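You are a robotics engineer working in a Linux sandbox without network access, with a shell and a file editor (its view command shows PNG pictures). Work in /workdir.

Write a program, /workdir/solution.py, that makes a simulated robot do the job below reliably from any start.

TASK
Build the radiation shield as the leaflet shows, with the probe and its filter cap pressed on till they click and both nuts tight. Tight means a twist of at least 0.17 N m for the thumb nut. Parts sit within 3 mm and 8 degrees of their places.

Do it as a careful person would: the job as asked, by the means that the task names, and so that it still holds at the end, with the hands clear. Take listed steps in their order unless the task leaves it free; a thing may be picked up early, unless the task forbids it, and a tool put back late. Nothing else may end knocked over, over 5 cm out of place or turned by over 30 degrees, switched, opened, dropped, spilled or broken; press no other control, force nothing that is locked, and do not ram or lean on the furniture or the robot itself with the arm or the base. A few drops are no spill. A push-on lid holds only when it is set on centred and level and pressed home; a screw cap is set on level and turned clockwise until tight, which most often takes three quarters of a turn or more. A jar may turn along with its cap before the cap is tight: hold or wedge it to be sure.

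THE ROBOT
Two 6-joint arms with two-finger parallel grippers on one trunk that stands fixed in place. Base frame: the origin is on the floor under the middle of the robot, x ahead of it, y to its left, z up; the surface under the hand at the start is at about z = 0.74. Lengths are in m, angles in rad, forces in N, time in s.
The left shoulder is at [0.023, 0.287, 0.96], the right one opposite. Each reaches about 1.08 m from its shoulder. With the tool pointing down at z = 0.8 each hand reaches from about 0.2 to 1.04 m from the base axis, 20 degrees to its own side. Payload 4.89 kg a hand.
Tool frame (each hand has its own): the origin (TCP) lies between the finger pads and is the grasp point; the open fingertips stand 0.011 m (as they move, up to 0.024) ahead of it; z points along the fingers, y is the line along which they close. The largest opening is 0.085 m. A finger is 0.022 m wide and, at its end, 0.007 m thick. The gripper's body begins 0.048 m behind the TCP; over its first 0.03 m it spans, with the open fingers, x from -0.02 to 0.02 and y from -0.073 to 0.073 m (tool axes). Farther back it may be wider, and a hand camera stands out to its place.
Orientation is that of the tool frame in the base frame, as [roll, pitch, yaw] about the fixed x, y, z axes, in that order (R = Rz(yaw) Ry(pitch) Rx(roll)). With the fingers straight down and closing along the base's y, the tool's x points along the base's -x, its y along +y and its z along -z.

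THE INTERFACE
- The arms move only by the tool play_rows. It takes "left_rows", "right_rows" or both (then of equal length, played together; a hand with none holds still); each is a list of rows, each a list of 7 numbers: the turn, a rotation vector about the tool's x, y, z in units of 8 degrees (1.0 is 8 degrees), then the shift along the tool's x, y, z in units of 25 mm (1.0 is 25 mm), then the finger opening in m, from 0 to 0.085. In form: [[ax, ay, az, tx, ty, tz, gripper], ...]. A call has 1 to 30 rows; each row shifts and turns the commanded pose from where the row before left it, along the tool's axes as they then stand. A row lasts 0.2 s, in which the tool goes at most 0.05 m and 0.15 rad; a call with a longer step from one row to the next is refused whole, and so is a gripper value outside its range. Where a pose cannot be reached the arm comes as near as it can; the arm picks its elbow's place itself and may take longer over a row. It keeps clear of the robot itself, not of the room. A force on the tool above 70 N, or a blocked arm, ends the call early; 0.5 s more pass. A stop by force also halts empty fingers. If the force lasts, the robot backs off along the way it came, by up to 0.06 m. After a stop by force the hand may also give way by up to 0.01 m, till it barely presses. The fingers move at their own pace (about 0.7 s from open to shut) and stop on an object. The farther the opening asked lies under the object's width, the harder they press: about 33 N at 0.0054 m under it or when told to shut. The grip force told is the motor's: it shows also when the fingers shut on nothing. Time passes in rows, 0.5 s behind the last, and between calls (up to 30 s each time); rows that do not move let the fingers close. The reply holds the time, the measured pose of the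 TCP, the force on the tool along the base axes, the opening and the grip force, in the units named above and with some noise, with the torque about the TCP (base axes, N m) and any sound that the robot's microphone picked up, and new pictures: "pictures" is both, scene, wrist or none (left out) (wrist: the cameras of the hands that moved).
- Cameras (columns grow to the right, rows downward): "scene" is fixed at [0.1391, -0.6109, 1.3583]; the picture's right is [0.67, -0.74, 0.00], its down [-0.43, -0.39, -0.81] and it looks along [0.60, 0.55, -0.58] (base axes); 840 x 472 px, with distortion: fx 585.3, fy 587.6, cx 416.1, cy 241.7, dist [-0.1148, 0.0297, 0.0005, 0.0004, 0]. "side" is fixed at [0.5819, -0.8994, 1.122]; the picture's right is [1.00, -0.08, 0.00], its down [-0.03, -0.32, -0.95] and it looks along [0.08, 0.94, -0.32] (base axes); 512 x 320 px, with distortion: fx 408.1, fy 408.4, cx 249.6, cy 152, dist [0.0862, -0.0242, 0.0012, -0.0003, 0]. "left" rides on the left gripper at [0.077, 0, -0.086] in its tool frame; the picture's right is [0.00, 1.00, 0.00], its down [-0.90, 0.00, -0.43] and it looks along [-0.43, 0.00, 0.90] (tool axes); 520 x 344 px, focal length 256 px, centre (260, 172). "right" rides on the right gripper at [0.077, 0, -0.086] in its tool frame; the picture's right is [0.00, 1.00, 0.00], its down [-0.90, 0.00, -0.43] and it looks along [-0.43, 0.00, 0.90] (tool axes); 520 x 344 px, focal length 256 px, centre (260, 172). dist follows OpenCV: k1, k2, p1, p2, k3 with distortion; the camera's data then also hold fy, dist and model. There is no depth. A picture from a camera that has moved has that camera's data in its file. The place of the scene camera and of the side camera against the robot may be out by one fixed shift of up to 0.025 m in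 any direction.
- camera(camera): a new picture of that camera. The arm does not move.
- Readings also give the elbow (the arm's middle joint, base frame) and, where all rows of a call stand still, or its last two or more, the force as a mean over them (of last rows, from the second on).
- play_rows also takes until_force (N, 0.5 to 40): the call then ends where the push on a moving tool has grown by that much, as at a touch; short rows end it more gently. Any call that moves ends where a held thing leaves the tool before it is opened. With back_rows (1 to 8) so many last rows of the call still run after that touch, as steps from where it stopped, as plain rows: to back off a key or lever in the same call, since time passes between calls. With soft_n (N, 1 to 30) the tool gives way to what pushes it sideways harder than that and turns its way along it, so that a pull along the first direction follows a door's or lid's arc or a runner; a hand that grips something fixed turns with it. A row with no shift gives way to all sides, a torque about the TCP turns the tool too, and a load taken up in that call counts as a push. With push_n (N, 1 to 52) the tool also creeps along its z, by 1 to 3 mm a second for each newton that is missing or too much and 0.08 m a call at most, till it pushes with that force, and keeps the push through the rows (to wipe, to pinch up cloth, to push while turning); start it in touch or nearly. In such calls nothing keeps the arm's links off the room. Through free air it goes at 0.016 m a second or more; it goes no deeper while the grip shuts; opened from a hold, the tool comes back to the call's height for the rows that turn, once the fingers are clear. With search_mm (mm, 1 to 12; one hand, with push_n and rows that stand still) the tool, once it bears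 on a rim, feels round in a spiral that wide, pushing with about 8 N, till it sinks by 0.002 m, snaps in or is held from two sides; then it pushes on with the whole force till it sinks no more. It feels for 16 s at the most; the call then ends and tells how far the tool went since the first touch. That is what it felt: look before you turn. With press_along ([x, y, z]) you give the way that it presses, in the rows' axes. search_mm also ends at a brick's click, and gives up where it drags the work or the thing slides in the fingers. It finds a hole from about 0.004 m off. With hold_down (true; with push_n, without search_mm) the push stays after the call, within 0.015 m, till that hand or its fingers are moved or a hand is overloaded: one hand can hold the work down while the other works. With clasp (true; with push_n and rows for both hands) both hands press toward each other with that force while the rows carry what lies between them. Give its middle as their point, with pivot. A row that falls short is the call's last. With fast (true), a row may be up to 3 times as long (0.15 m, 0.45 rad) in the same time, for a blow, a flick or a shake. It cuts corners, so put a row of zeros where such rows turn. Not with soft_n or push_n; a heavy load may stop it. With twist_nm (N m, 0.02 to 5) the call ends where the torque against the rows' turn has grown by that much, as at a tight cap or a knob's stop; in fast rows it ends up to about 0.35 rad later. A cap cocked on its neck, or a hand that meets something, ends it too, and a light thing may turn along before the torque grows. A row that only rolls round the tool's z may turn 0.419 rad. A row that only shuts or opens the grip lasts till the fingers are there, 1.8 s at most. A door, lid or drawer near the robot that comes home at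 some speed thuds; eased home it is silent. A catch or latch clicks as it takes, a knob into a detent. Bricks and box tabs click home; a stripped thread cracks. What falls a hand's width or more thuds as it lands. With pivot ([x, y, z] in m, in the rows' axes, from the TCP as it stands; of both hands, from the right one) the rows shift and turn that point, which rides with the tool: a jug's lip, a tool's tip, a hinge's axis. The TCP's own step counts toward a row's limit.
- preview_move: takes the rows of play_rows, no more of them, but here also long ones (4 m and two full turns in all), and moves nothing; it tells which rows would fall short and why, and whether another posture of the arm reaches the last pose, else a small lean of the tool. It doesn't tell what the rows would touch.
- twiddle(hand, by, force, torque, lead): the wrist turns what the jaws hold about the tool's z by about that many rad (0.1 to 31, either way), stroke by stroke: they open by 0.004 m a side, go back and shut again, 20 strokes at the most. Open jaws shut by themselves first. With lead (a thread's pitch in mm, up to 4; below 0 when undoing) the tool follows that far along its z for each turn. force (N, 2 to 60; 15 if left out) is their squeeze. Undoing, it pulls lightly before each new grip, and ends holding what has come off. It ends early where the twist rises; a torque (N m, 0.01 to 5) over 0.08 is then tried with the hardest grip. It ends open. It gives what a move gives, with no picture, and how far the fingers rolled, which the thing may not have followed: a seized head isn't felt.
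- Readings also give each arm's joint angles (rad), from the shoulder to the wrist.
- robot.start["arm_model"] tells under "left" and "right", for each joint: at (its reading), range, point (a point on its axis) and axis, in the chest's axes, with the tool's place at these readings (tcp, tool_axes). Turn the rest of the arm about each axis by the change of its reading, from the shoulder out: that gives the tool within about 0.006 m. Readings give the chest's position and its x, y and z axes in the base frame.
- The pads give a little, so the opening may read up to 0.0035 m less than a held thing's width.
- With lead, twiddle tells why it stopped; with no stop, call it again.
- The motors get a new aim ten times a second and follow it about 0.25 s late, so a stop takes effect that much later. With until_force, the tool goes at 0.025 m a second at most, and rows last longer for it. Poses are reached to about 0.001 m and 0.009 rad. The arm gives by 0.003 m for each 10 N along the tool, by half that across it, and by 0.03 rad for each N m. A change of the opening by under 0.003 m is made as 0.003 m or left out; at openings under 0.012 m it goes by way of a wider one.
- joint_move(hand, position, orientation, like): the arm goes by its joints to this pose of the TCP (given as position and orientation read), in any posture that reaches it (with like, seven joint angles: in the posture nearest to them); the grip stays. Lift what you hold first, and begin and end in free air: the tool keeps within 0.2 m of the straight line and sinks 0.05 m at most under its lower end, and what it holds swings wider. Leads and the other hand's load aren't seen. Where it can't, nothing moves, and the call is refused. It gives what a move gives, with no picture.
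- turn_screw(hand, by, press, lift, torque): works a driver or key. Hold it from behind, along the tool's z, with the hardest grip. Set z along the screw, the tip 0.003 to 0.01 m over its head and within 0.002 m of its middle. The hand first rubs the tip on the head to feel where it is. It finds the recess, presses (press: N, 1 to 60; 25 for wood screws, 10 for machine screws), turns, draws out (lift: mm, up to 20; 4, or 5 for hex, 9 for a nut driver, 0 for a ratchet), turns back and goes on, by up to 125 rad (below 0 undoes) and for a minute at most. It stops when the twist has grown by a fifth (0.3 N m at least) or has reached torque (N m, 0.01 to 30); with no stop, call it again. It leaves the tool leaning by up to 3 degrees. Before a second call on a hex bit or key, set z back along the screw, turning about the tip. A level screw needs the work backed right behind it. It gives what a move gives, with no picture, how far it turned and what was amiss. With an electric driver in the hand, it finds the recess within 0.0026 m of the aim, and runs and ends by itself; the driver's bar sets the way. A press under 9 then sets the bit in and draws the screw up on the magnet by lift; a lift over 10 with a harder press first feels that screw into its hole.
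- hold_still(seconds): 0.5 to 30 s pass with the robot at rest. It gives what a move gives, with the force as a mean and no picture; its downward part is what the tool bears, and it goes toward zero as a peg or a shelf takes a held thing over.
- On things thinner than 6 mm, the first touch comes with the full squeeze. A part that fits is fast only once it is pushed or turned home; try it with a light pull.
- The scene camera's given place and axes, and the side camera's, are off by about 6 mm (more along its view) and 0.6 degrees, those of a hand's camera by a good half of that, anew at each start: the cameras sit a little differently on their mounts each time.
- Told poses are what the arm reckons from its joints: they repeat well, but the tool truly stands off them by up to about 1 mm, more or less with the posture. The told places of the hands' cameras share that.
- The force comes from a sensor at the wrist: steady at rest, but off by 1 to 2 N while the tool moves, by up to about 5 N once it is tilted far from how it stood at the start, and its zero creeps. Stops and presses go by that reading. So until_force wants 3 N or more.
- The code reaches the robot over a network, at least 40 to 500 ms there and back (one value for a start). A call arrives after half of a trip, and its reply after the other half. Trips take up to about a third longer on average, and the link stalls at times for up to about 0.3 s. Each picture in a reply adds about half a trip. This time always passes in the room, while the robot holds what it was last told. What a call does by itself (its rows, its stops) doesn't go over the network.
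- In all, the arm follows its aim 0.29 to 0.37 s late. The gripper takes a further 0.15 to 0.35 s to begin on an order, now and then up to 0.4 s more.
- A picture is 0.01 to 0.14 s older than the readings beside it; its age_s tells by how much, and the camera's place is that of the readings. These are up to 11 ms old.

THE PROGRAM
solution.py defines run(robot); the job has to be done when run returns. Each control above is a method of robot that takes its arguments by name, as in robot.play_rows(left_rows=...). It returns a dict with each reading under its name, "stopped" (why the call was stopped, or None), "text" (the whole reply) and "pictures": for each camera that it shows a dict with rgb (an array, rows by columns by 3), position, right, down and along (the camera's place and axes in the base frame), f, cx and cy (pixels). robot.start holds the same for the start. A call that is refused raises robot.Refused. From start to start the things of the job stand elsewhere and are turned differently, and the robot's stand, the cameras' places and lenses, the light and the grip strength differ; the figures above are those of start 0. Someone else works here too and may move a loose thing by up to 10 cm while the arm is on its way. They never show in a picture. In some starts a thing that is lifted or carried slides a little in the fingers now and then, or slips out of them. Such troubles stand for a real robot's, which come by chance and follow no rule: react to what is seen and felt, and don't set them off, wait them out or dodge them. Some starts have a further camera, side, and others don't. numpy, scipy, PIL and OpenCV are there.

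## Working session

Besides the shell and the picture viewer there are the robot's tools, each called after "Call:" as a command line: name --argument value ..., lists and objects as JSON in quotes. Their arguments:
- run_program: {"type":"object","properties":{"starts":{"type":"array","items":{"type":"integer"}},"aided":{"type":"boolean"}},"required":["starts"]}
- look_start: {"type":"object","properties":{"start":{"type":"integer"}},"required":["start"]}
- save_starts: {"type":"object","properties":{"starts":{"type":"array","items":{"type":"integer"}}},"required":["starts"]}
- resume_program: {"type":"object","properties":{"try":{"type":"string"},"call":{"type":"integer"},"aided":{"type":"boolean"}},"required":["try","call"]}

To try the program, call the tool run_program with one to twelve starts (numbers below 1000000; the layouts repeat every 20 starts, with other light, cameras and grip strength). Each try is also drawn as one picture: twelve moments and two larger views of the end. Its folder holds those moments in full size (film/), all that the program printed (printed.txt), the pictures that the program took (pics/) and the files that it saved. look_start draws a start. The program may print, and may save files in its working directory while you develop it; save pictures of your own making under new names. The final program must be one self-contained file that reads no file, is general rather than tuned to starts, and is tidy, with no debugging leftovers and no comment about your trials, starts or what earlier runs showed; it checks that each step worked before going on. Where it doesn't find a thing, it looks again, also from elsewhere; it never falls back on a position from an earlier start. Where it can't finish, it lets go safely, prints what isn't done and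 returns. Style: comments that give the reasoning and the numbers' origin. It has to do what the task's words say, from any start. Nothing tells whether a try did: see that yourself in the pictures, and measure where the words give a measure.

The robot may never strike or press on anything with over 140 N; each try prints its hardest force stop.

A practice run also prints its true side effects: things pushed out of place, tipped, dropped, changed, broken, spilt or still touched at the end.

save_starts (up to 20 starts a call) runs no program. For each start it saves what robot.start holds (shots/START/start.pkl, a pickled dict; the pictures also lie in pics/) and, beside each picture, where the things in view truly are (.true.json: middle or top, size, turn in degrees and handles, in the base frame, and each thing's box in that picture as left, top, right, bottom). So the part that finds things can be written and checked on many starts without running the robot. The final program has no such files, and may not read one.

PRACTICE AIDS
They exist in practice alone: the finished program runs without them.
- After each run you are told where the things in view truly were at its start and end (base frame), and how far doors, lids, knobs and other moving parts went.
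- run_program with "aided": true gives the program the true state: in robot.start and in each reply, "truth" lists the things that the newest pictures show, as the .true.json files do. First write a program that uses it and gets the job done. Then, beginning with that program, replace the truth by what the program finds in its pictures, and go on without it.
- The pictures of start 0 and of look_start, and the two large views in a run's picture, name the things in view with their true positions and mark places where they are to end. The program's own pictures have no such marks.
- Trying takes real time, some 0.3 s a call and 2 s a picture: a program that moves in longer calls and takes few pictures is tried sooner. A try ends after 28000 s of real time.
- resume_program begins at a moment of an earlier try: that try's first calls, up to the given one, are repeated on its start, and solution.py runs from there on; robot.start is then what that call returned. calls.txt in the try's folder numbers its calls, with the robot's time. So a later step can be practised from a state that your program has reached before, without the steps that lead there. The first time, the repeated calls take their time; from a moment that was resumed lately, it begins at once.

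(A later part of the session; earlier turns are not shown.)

```bash
cd /workdir; cat lib1.py; cat geo.py; cat ba.py; cat mont.py show.py tri.py
```

```text
import numpy as np, cv2, pickle, time
from scipy.spatial.transform import Rotation as Rot
np.set_printoptions(precision=4,suppress=True,linewidth=160)
DOWN=np.diag([-1.,1,-1])
def rot(v): return Rot.from_rotvec(v).as_matrix()
def rz(a): return rot([0,0,a])
def ry(a): return rot([0,a,0])
def rx(a): return rot([a,0,0])
def unit(v): return v/np.linalg.norm(v)
D=np.pi/180
CAM_P=np.array([0.077,0,-0.086]); CAM_A=np.array([-0.43,0,0.903])
LOG=[]
class Hand:
    def __init__(s,robot,h):
        s.r=robot; s.h=h; s.last=robot.start; s.g=min(0.085,s.last[h+'_width']); s.p,s.R=s.pose()
        s.sg=1 if h=='right' else -1; s.b=np.array([0.06,-0.42*s.sg,0.96])
    def pose(s):
        return np.array(s.last[s.h+'_position']),Rot.from_euler('xyz',s.last[s.h+'_orientation']).as_matrix()
    def wrist(s,p,z):
        W=p-0.242*z; d=W-s.b; az=np.arctan2(d[1],d[0])-s.sg*np.arcsin(0.134/np.hypot(d[0],d[1]))
        n=np.array([-np.sin(az),np.cos(az),0]); u=unit(np.cross(z,n))
        return u,np.linalg.norm(d-0.1*u-0.134*s.sg*n)
    def roll(s,p,R):
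        u,_=s.wrist(p,R[:,2]); return np.arctan2(np.cross(-u,R[:,0])@R[:,2],-u@R[:,0])
    def frame(s,p,z,roll):
        u,_=s.wrist(p,z); x=rot(z*roll)@-u; return np.c_[x,np.cross(z,x),z]
    def rows(s,p,R,step=0.045,turn=0.14):
        r0,r1=s.roll(s.p,s.R),s.roll(p,R)
        n=max(1,int(np.ceil(np.linalg.norm(p-s.p)/step)))
        while True:
            out=[];pp,RR=s.p,s.R
            for t in np.arange(1,n+1)/n:
                q=s.p+(p-s.p)*t; Q=s.frame(q,unit(s.R[:,2]*(1-t)+R[:,2]*t),r0+(r1-r0)*t)
                out.append([*(Rot.from_matrix(RR.T@Q).as_rotvec()/(8*D)),*(RR.T@(q-pp)/0.025),s.g]); pp,RR=q,Q
            m=np.linalg.norm(np.array(out)[:,:3],axis=1).max()*8*D
            if m<=turn: break
            n=max(n+1,int(n*m/turn))
        s.p,s.R=p,R
        return np.array(out).tolist()
    def play(s,rows,tag='',**kw):
        pics=kw.pop('pictures',None)
        for i in range(0,len(rows),30):
            k=dict(kw)
            if pics and i+30>=len(rows): k['pictures']=pics
            s.last=s.r.play_rows(**{s.h+'_rows':rows[i:i+30]},**k)
            if s.last['stopped']: break
        LOG.append((s.h,tag,s.last))
        return s.last
    def show(s,tag=''):
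        p1,R1=s.pose(); h=s.h; L=s.last
        extra=[l for l in L['text'].split('\n') if not l.startswith(('left_','right_','chest','time','left joints','right joints'))]
        print(h[0],tag,'t',L['time'],p1,'err',np.round((p1-s.p)*1000,1),np.round(Rot.from_matrix(R1@s.R.T).as_rotvec()/D,1),'F',L[h+'_force'],L[h+'_ft_torque'],'w',L[h+'_width'],L[h+'_grasp_force'],L['stopped'] or '',extra or '')
    def move(s,p=None,R=None,g=None,step=0.045,turn=0.14,rest=0,tag='',**kw):
        p=s.p if p is None else np.array(p,float); R=s.R if R is None else R
        if s.wrist(p,R[:,2])[1]>0.81: print('out of reach',tag); return
        if g is not None: s.g=g
        s.play(s.rows(p,R,step,turn)+[[0]*6+[s.g]]*rest,tag,**kw)
        s.show(tag)
        p1,R1=s.pose()
        if s.last['stopped'] or np.linalg.norm(p1-s.p)>0.002: s.p=p1
        if Rot.from_matrix(R1@s.R.T).magnitude()>0.03: s.R=R1
        return s.last
    def look(s,target,dist,R,tag=''):
        return s.move(np.array(target)-R@CAM_A*dist-R@CAM_P,R,rest=2,tag=tag,pictures='wrist')
    def fine(s,p,R=None,n=4,tol=0.0004,tag='fine',**kw):
        p=np.array(p,float); s.move(p,R,rest=2,tag=tag,**kw)
        for i in range(n):
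            e=p-s.pose()[0]
            if np.linalg.norm(e)<tol: break
            s.p=p-e; s.move(p,rest=2,tag='  corr')
    def grip(s,g,tag='grip',**kw): return s.move(g=g,tag=tag,**kw)
    def pic(s,tag,pictures='wrist'): return s.move(tag=tag,pictures=pictures)
def tip(w): return 0.011+np.sqrt(0.0575**2-(w/2-0.0055)**2)-0.044
def frame(z,x):
    z=unit(np.array(z,float)); y=unit(np.cross(z,x)); return np.c_[np.cross(y,z),y,z]
UP=np.array([0,0,1.])
def dump(): pickle.dump(LOG,open('log.pkl','wb'))
# offline: measure the kit by fitting parametric shapes and the camera mount to many views
exec(open('src/10_basics.py').read()); exec(open('src/20_shapes.py').read())
from ba import load,C0,P0
import pickle,sys
np.set_printoptions(precision=2,suppress=True,linewidth=170)
G=dict(sr=6.5,sb=3.5,sh=14.,pr=55.,pk=9.,pt=44.,ph=14.,pb=19.,pc=4.,hy=33.,hr=3.3,kr=8.,kh=27.,
       br=8.,b0=11.,b1=40.,ur=6.,tr=3.5,th=51.,cr=7.5,ch=20.,cb=4.6,nr=12.,nh=20.,nc=9.,ncr=6.,nb=3.,gr=12.,gb=7.5,gh=12.,
       kor=10.,koh=11.,kob=7.,rr=2.5,rh=100.,ry=33.,bw=60.)
def shapes(g):
    g=type('G',(),g)
    rims=[(0,s*g.hy,g.ph,g.hr) for s in(-1,1)]
    return dict(
     spacer=Shape('s',[Lathe([(g.sb,0),(g.sr,0),(g.sr,g.sh),(g.sb,g.sh)],(0,1,2,3))]),
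     plate=Shape('p',[Lathe([(g.pb,g.pc),(g.pb+2,g.pc),(g.pb+2,11.5),(g.pt,11.5),(g.pr-2,7),(g.pr-2,0),(g.pr,0),(g.pr,g.pk),(g.pt,g.ph),(g.pb,g.ph)],(7,9))],rims),
     roof=Shape('r',[Lathe([(0,11.5),(g.pt,11.5),(g.pr-2,7),(g.pr-2,0),(g.pr,0),(g.pr,g.pk),(g.pt,g.ph),(g.kr,g.ph),(g.kr,g.kh-1.5),(g.kr-1.5,g.kh),(0,g.kh)],(5,))],rims),
     probe=Shape('b',[Lathe([(0,0),(g.ur-1,0),(g.ur,1),(g.ur,g.b0),(g.br,g.b0),(g.br,g.b1-1),(g.br-1,g.b1),(g.tr,g.b1),(g.tr,g.th-.8),(g.tr-.8,g.th),(0,g.th)],(3,4))]),
     cap=Shape('c',[Lathe([(0,12),(3.6,12),(3.6,1),(g.cb,0),(g.cr,0),(g.cr,g.ch-2),(g.cr-2,g.ch),(0,g.ch)],(3,))]),
     nut=Shape('n',[Lathe([(g.nb,0),(g.ncr,0),(g.ncr,g.nc),(g.nr,g.nc),(g.nr,g.nh),(g.nb,g.nh)],(4,5))]),
     ring=Shape('g',[Lathe([(g.gb-1,0),(g.gr,0),(g.gr,g.gh),(g.gb,g.gh),(g.gb-1,g.gh-1)],(2,3))]),
     base=Shape('B',[Lathe([(g.kob-1,0),(g.kor,0),(g.kor,g.koh),(g.kob,g.koh),(g.kob-1,g.koh-1)],(2,3))]+[Lathe([(0,0),(g.rr,0),(g.rr,g.rh-1.5),(g.rr-1.2,g.rh),(0,g.rh)],at=(0,s*g.ry)) for s in(-1,1)]))
def cam(v,m): return Pose(v['p']+v.get('dp',0),v['R'])@Pose(P0+m[:3],turn(m[3:])@C0)
def proj(c,v,X):
    q=c.local(X); return q[:,:2]/q[:,2:]*v['f']+[259.5,171.5]
def search(v,uv,n,reach):
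    s=np.arange(-reach-1,reach+1.01,0.5); P=(uv[:,None]+s[None,:,None]*n[:,None]).astype(np.float32)
    I=cv2.remap(v['img'],P[...,0],P[...,1],cv2.INTER_CUBIC); g=norm(I[:,2:]-I[:,:-2]); s=s[2:-2]
    a,b,c=g[:,:-2],g[:,1:-1],g[:,2:]; sc=np.where((b>=a)&(b>c),np.sqrt(b)*np.exp(-0.5*(s/reach)**2),0); k=sc.argmax(1); i=np.arange(len(k))
    a,b,c=a[i,k],b[i,k],c[i,k]; return s[k]+0.25*(a-c)/np.minimum(a-2*b+c,-1e-6),np.where(sc[i,k]>0,np.clip((b-3)/12,0,1),0)
def run(V,parts,m,free,reaches,perview=0,fixm=False):
    for v in V: v['img']=cv2.GaussianBlur(v['rgb'].astype(np.float32),(0,0),0.7); v.setdefault('dp',np.zeros(3))
    for reach in reaches:
        S=shapes(G); S2=[shapes({**G,k:G[k]+0.02}) for k in free]; N=6+6*len(parts)+len(free)+3*len(V); H=np.zeros((N,N)); b=np.zeros(N); E=[]
        for vi,v in enumerate(V):
            c=cam(v,m); v['ov']=[]
            for pi,(name,P) in enumerate(parts):
                q=c.local(P.p)
                if q[2]<0.05 or norm(q)>0.33 or abs(q[0]/q[2])>1 or abs(q[1]/q[2])>.66: continue
                eye=P.local(c.p); sp=1.5*q[2]/256; X,T=S[name].edges(eye,sp); W=P(X); uv=proj(c,v,W); t=unit(proj(c,v,P(X+1e-4*T))-uv); n=t@[[0,1],[-1,0]]
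                ok=(uv>5).all(1)&(uv<[514,338]).all(1)&((uv[:,1]<205)|(abs(uv[:,0]-260)<80))
                if ok.sum()<10: continue
                X,W,uv,n=X[ok],W[ok],uv[ok],n[ok]; e,w=search(v,uv,n,reach); w=w/(1+(e/(reach/3))**2); J=np.zeros((len(e),N)); v['ov'].append(uv)
                d=lambda u:((u-uv)*n).sum(1)
                for k in range(6):
                    x=np.zeros(6); x[k]=1e-5; J[:,k]=d(proj(cam(v,m+x),v,W))/1e-5
                    J[:,6+6*pi+k]=d(proj(c,v,P.turned(turn(x[3:]),P.p).shifted(x[:3])(X)))/1e-5
                J[:,N-3*len(V)+3*vi:][:,:3]=-J[:,6+6*pi:9+6*pi]
                for k,s2 in enumerate(S2):
                    if all((a.corners==bb.corners).all() and (a.at==bb.at).all() for a,bb in zip(s2[name].lathes,S[name].lathes)) and (s2[name].rims==S[name].rims).all(): continue
                    X2,_=s2[name].edges(eye,sp); dd=norm(X[:,None]-X2[None]); j=dd.argmin(1); good=dd.min(1)<5e-5; w=w*good
                    J[:,6+6*len(parts)+k]=d(proj(c,v,P(X2[j])))/2e-5*good
                H+=J.T@(J*w[:,None]); b+=J.T@(w*e); E+=list(e[w>0.1])
        pr=np.r_[[1e4]*3,[1e3]*3,np.tile([1e3]*3+[10]*3,len(parts)),[1e6]*len(free),[(1e7 if perview else 1e14)]*3*len(V)]
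        if fixm: pr[:6]=1e14
        b[N-3*len(V):]-=pr[N-3*len(V):]*np.concatenate([v['dp'] for v in V])
        for pi,(name,P) in enumerate(parts):
            if name in('spacer','nut','ring') or (reach>2 and name in('plate','roof','base')): pr[9+6*pi:11+6*pi]=1e12
        x=np.linalg.solve(H+np.diag(pr),b); m=m+x[:6]
        for pi,p in enumerate(parts): y=x[6+6*pi:12+6*pi]; p[1]=p[1].turned(turn(y[3:]),p[1].p).shifted(y[:3])
        for k,f in enumerate(free): G[f]+=x[6+6*len(parts)+k]*1e3
        for vi,v in enumerate(V): v['dp']=v['dp']+x[N-3*len(V)+3*vi:][:3]
        print(reach,len(E),'med %.3f'%np.median(np.abs(E)),m[:3]*1e3,m[3:]/DEG)
    return m
def overlay(v,sc=3):
    im=cv2.resize(v['rgb'][...,::-1],None,fx=sc,fy=sc,interpolation=cv2.INTER_CUBIC)
    for uv in v['ov']:
        for u in ((uv+.5)*sc-.5).round().astype(int): im[u[1],u[0]]=(0,0,255)
    return im[::-1,::-1]
def up(x,y,z,yaw=0): return Pose([x,y,z],turn([0,0,yaw*DEG]))
def lying(c,yaw,h): a=heading(yaw*DEG); return Pose(np.array(c)-a*h/2,swing(UP,a))
if __name__=='__main__':
    V=[v for v in load('runs/004_start9','right') if v['tag']!='fingers']
    m=np.r_[np.array([-2.56,-1.25,4.46])*MM,np.array([.16,0,-.29])*DEG]
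    def onz(i,u,vv,z):
        c=cam(V[i],m); d=c.R@np.array([(519-u-259.5)/256.5,(343-vv-171.5)/256.5,1]); return c.p+d*(z-c.p[2])/d[2]
    def tri(*obs):
        from tri import tri as T
        return T([(cam(V[i],m).p,unit(onz(i,u,vv,0.7)-cam(V[i],m).p)) for i,u,vv in obs])
    cr=lambda x,y:(210+x%320/3.2,122+y%320/3.2)
    a,b=onz(0,*cr(5,198),.758),onz(0,*cr(285,118),.758); print('probe',a,b); probe=Pose(a,swing(UP,unit(b-a)))
    a,b=onz(6,*cr(178,505),.7475),onz(6,*cr(78,450),.7475); print('cap',a,b); cap=Pose(a,swing(UP,unit(b-a)))
    nut=tri((11,*cr(169,835)),(12,*cr(427,813)),(13,*cr(843,782)),(14,*cr(1130,812))); print('nut',nut*1e3)
    A=lambda x,y:(24,135+x/3.4,99+y/3.4); B=lambda x,y:(23,140+(x-816)/3.4,84+(y-748)/3.4)
    for n,p,q in (('sock',(436,396),(1252,1163)),('rodL',(338,42),(1112,886)),('rodR',(569,90),(1414,886)),('footL',(349,387),(1137,1191)),('footR',(539,486),(1367,1192)),('cornerFL',(114,455),(1001,1388)),('cornerFR',(482,722),(1511,1390))): print(n,tri(A(*p),B(*q))*1e3)
    s=tri(A(436,396),B(1252,1163)); ring=onz(22,(1119-572)/1.1,(574-378)/1.1,.762); print(ring)
    import json
    parts=[[{'rod spacer':'spacer','louvre plate':'plate','shield roof':'roof'}[t['name']],up(*t['centre'][:2],.75,t['yaw']+90)] for t in json.load(open('shots/9/pics/000_scene.true.json'))['things'] if t['name']!='air probe' and t['centre'][1]<0.2]
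    parts+=[['probe',probe],['cap',cap],['nut',up(*nut[:2],.74)],['ring',up(*ring[:2],.75)],['base',up(*s[:2],.76)]]
    m=run(V,parts,m,[],[5,4,3])
    m=run(V,parts,m,[k for k in G if k not in('bw','pt')],[3,2,1.5,1.5,1.2],perview=1)
    for n,P in parts: print(n,P.p*1e3,P.z,bearing(P.R[:,0])/DEG)
    print({k:round(float(x),2) for k,x in G.items()})
    for v in V: print(v['tag'],v['dp']*1e3,v['q'])
    pickle.dump((m,G),open('geo9.pkl','wb'))
    cv2.imwrite('v/a.png',np.vstack([overlay(V[24])[250:],overlay(V[5])[:800]]))
import pickle,numpy as np,cv2,itertools,sys
from scipy.spatial.transform import Rotation as Rot
from scipy.optimize import least_squares
from scipy.sparse import coo_matrix
from scipy.sparse.csgraph import connected_components
np.set_printoptions(precision=2,suppress=True,linewidth=160)
rot=lambda v:Rot.from_rotvec(v).as_matrix()
a=np.arcsin(0.4302); C0=np.array([[0,1,0],[-np.cos(a),0,-np.sin(a)],[-np.sin(a),0,np.cos(a)]]).T; P0=np.array([.077,0,-.086])
def load(run,hand):
    V=[]
    for h,tag,d in pickle.load(open(run+'/log.pkl','rb')):
        if h!=hand or not d['pictures']: continue
        p=d['pictures'][h]; C=Rot.from_matrix(np.c_[p['right'],p['down'],p['along']]).as_matrix(); R=C@C0.T
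        V.append(dict(tag=tag,rgb=p['rgb'],R=R,p=np.array(d[h+'_position']),pc=p['position']-R@P0,f=p['f'],w=d[h+'_width'],q=d[h+'_joint angles']))
    return V
def tracks(V):
    sift=cv2.SIFT_create(contrastThreshold=0.02); K=[];Dd=[]
    for v in V:
        g=cv2.cvtColor(v['rgb'],cv2.COLOR_RGB2GRAY); k,d=sift.detectAndCompute(g,None)
        uv=np.array([x.pt for x in k])-0.25; K.append(np.c_[(uv-[259.5,171.5])/v['f'],np.ones(len(uv))]); Dd.append(d)
    off=np.cumsum([0]+[len(k) for k in K]); E=[]
    for i,j in itertools.combinations(range(len(V)),2):
        m=np.array([(a.queryIdx,a.trainIdx) for a,b in cv2.BFMatcher().knnMatch(Dd[i],Dd[j],2) if a.distance<0.75*b.distance]).reshape(-1,2)
        if not len(m): continue
        oi,oj=[V[k]['p']+V[k]['R']@P0 for k in(i,j)]; di=K[i][m[:,0]]@(V[i]['R']@C0).T; dj=K[j][m[:,1]]@(V[j]['R']@C0).T
        n=np.cross(di,dj); nn=(n*n).sum(1); ti=(np.cross(oj-oi,dj)*n).sum(1)/nn; gap=np.abs(n@(oj-oi))/np.sqrt(nn); X=oi+di*ti[:,None]
        ok=(gap<0.012)&(ti>0.1)&(ti<0.6)&(X[:,2]>0.70)&(np.linalg.norm(K[i][m[:,0]]-K[j][m[:,1]],axis=1)>0.02)
        E+=list(m[ok]+[off[i],off[j]])
    E=np.array(E); n,lab=connected_components(coo_matrix((np.ones(len(E)),E.T),shape=(off[-1],)*2),directed=False)
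    vi=np.repeat(np.arange(len(V)),np.diff(off)); keep=np.bincount(lab)[lab]>=3
    return vi[keep],np.unique(lab[keep],return_inverse=True)[1],np.vstack(K)[keep]
def solve(V,vi,ti,k,key='p',extra=False,perview=False):
    R=np.array([v['R'] for v in V]); P=np.array([v[key] for v in V]); x=np.zeros(10+3*len(V)*perview)
    def res(x):
        dp=x[10:].reshape(-1,3)*1e-3 if perview else 0
        o=(P+dp+R@(P0+x[:3]*1e-3))[vi]; C=(R@rot(x[3:6]*np.pi/180)@C0)[vi]
        kk=k.copy()
        if extra: kk[:,:2]=(k[:,:2]+x[8:10]/256)*(1+x[6]*.01+x[7]*.01*(k[:,:2]**2).sum(1))[:,None]
        d=np.einsum('nij,nj->ni',C,kk); d/=np.linalg.norm(d,axis=1)[:,None]
        M=np.eye(3)-d[:,:,None]*d[:,None,:]; A=np.zeros((ti.max()+1,3,3)); b=np.zeros((ti.max()+1,3))
        np.add.at(A,ti,M); np.add.at(b,ti,np.einsum('nij,nj->ni',M,o)); X=np.linalg.solve(A+1e-9*np.eye(3),b[...,None])[...,0]
        c=np.einsum('nji,nj->ni',C,X[ti]-o); return np.r_[((c[:,:2]/c[:,2:]-kk[:,:2])*256).ravel(),x[10:]*0.3]
    for thr in (3,1.2,0.8,0.8):
        s=least_squares(res,x,loss='cauchy',f_scale=thr/2,max_nfev=25); x=s.x
        e=np.linalg.norm(res(x)[:2*len(vi)].reshape(-1,2),axis=1); mx=np.zeros(ti.max()+1); np.maximum.at(mx,ti,e); keep=mx[ti]<thr
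        vi,k=vi[keep],k[keep]; ti=np.unique(ti[keep],return_inverse=True)[1]
    print(key,len(vi),'rms %.3f'%np.sqrt((e[keep]**2).mean()),x[:10])
    if perview:
        for i,v in enumerate(V): print(v['tag'],(vi==i).sum(),x[10:].reshape(-1,3)[i],(v['pc']-v['p'])*1e3)
    return x
if __name__=='__main__':
    V=[v for v in load('runs/004_start9','right') if v['tag']!='fingers']
    T=tracks(V)
    solve(V,*T); solve(V,*T,key='pc'); solve(V,*T,extra=True); solve(V,*T,perview=True)
    for tag in ('base','probe'):
        W=[v for v in V if v['tag']==tag]; solve(W,*tracks(W))
    W=[v for v in load('runs/004_start9','left') if v['tag']=='plate']; solve(W,*tracks(W))
import sys,cv2,numpy as np
# mont.py out cols scale rot files...
out,cols,sc,rot=sys.argv[1],int(sys.argv[2]),float(sys.argv[3]),int(sys.argv[4])
ims=[]
for f in sys.argv[5:]:
    crop=None
    if ':' in f: f,c=f.split(':'); crop=list(map(int,c.split(',')))
    im=cv2.imread(f)
    if crop: im=im[crop[1]:crop[3],crop[0]:crop[2]]
    if rot: im=im[::-1,::-1].copy()
    im=cv2.resize(im,None,fx=sc,fy=sc,interpolation=cv2.INTER_CUBIC if sc>1 else cv2.INTER_AREA)
    cv2.putText(im,f.split('/')[-1][:-4],(3,13),0,0.45,(0,255,255),1)
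    ims.append(im)
h=max(i.shape[0] for i in ims);w=max(i.shape[1] for i in ims)
ims=[cv2.copyMakeBorder(i,0,h-i.shape[0],0,w-i.shape[1],0) for i in ims]
while len(ims)%cols: ims.append(ims[0]*0)
cv2.imwrite(out,np.vstack([np.hstack(ims[i:i+cols]) for i in range(0,len(ims),cols)]))
import sys,pickle,cv2,numpy as np
# show.py run out cols scale crop tag[:n]...
run,out,cols,sc,crop=sys.argv[1:6]; cols=int(cols); sc=float(sc); c=list(map(int,crop.split(',')))
L=[(h,t,d) for h,t,d in pickle.load(open(run+'/log.pkl','rb')) if d['pictures']]; ims=[]
for a in sys.argv[6:]:
    t,n=(a+':0').split(':')[:2]; h,t,d=[x for x in L if x[1]==t][int(n)]
    im=cv2.resize(d['pictures'][h]['rgb'][c[1]:c[3],c[0]:c[2]][::-1,::-1,::-1],None,fx=sc,fy=sc,interpolation=cv2.INTER_CUBIC); cv2.putText(im,a,(3,13),0,.5,(0,255,255)); ims.append(im)
while len(ims)%cols: ims.append(ims[0]*0)
cv2.imwrite(out,np.vstack([np.hstack(ims[i:i+cols]) for i in range(0,len(ims),cols)]))
import pickle,cv2,numpy as np
def ray(p,u,v):
    K=np.array([[p['f'],0,p['cx']],[0,p.get('fy',p['f']),p['cy']],[0,0,1.]])
    x,y=cv2.undistortPoints(np.array([[[u,v]]],float),K,np.array(p.get('dist',[0,0,0,0,0]),float))[0,0]
    d=np.array(p['along'])+x*np.array(p['right'])+y*np.array(p['down'])
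    return np.array(p['position']),d/np.linalg.norm(d)
def onz(p,u,v,z):
    o,d=ray(p,u,v); return o+d*(z-o[2])/d[2]
def tri(rs):
    A=sum(np.eye(3)-np.outer(d,d) for o,d in rs); b=sum((np.eye(3)-np.outer(d,d))@o for o,d in rs)
    return np.linalg.solve(A,b)
if __name__=='__main__':
    np.set_printoptions(precision=4,suppress=True)
    P=pickle.load(open('shots/0/start.pkl','rb'))['pictures']
    s=P['scene']
    for n,u,v,z in [('leafBL',424,166,.74),('leafBR',610,238,.74),('sock',416,210,.765),('nut1',539,259,.76),('ring',536,273,.755),('cap',553,356,.748),('nut2',578,361,.75),('m1',220,190,.75),('m2',520,375,.75),('m3',625,268,.75),('m4',313,139,.75),('t1',140,155,.74),('t2',378,71,.74),('t3',790,215,.74)]:
        print(n,onz(s,u,v,z))
    print(tri([ray(s,472,31),ray(P['side'],428,48)]))
    print(tri([ray(s,403,160),ray(P['side'],312,122)]),tri([ray(s,430,172),ray(P['side'],319,126)]))
```

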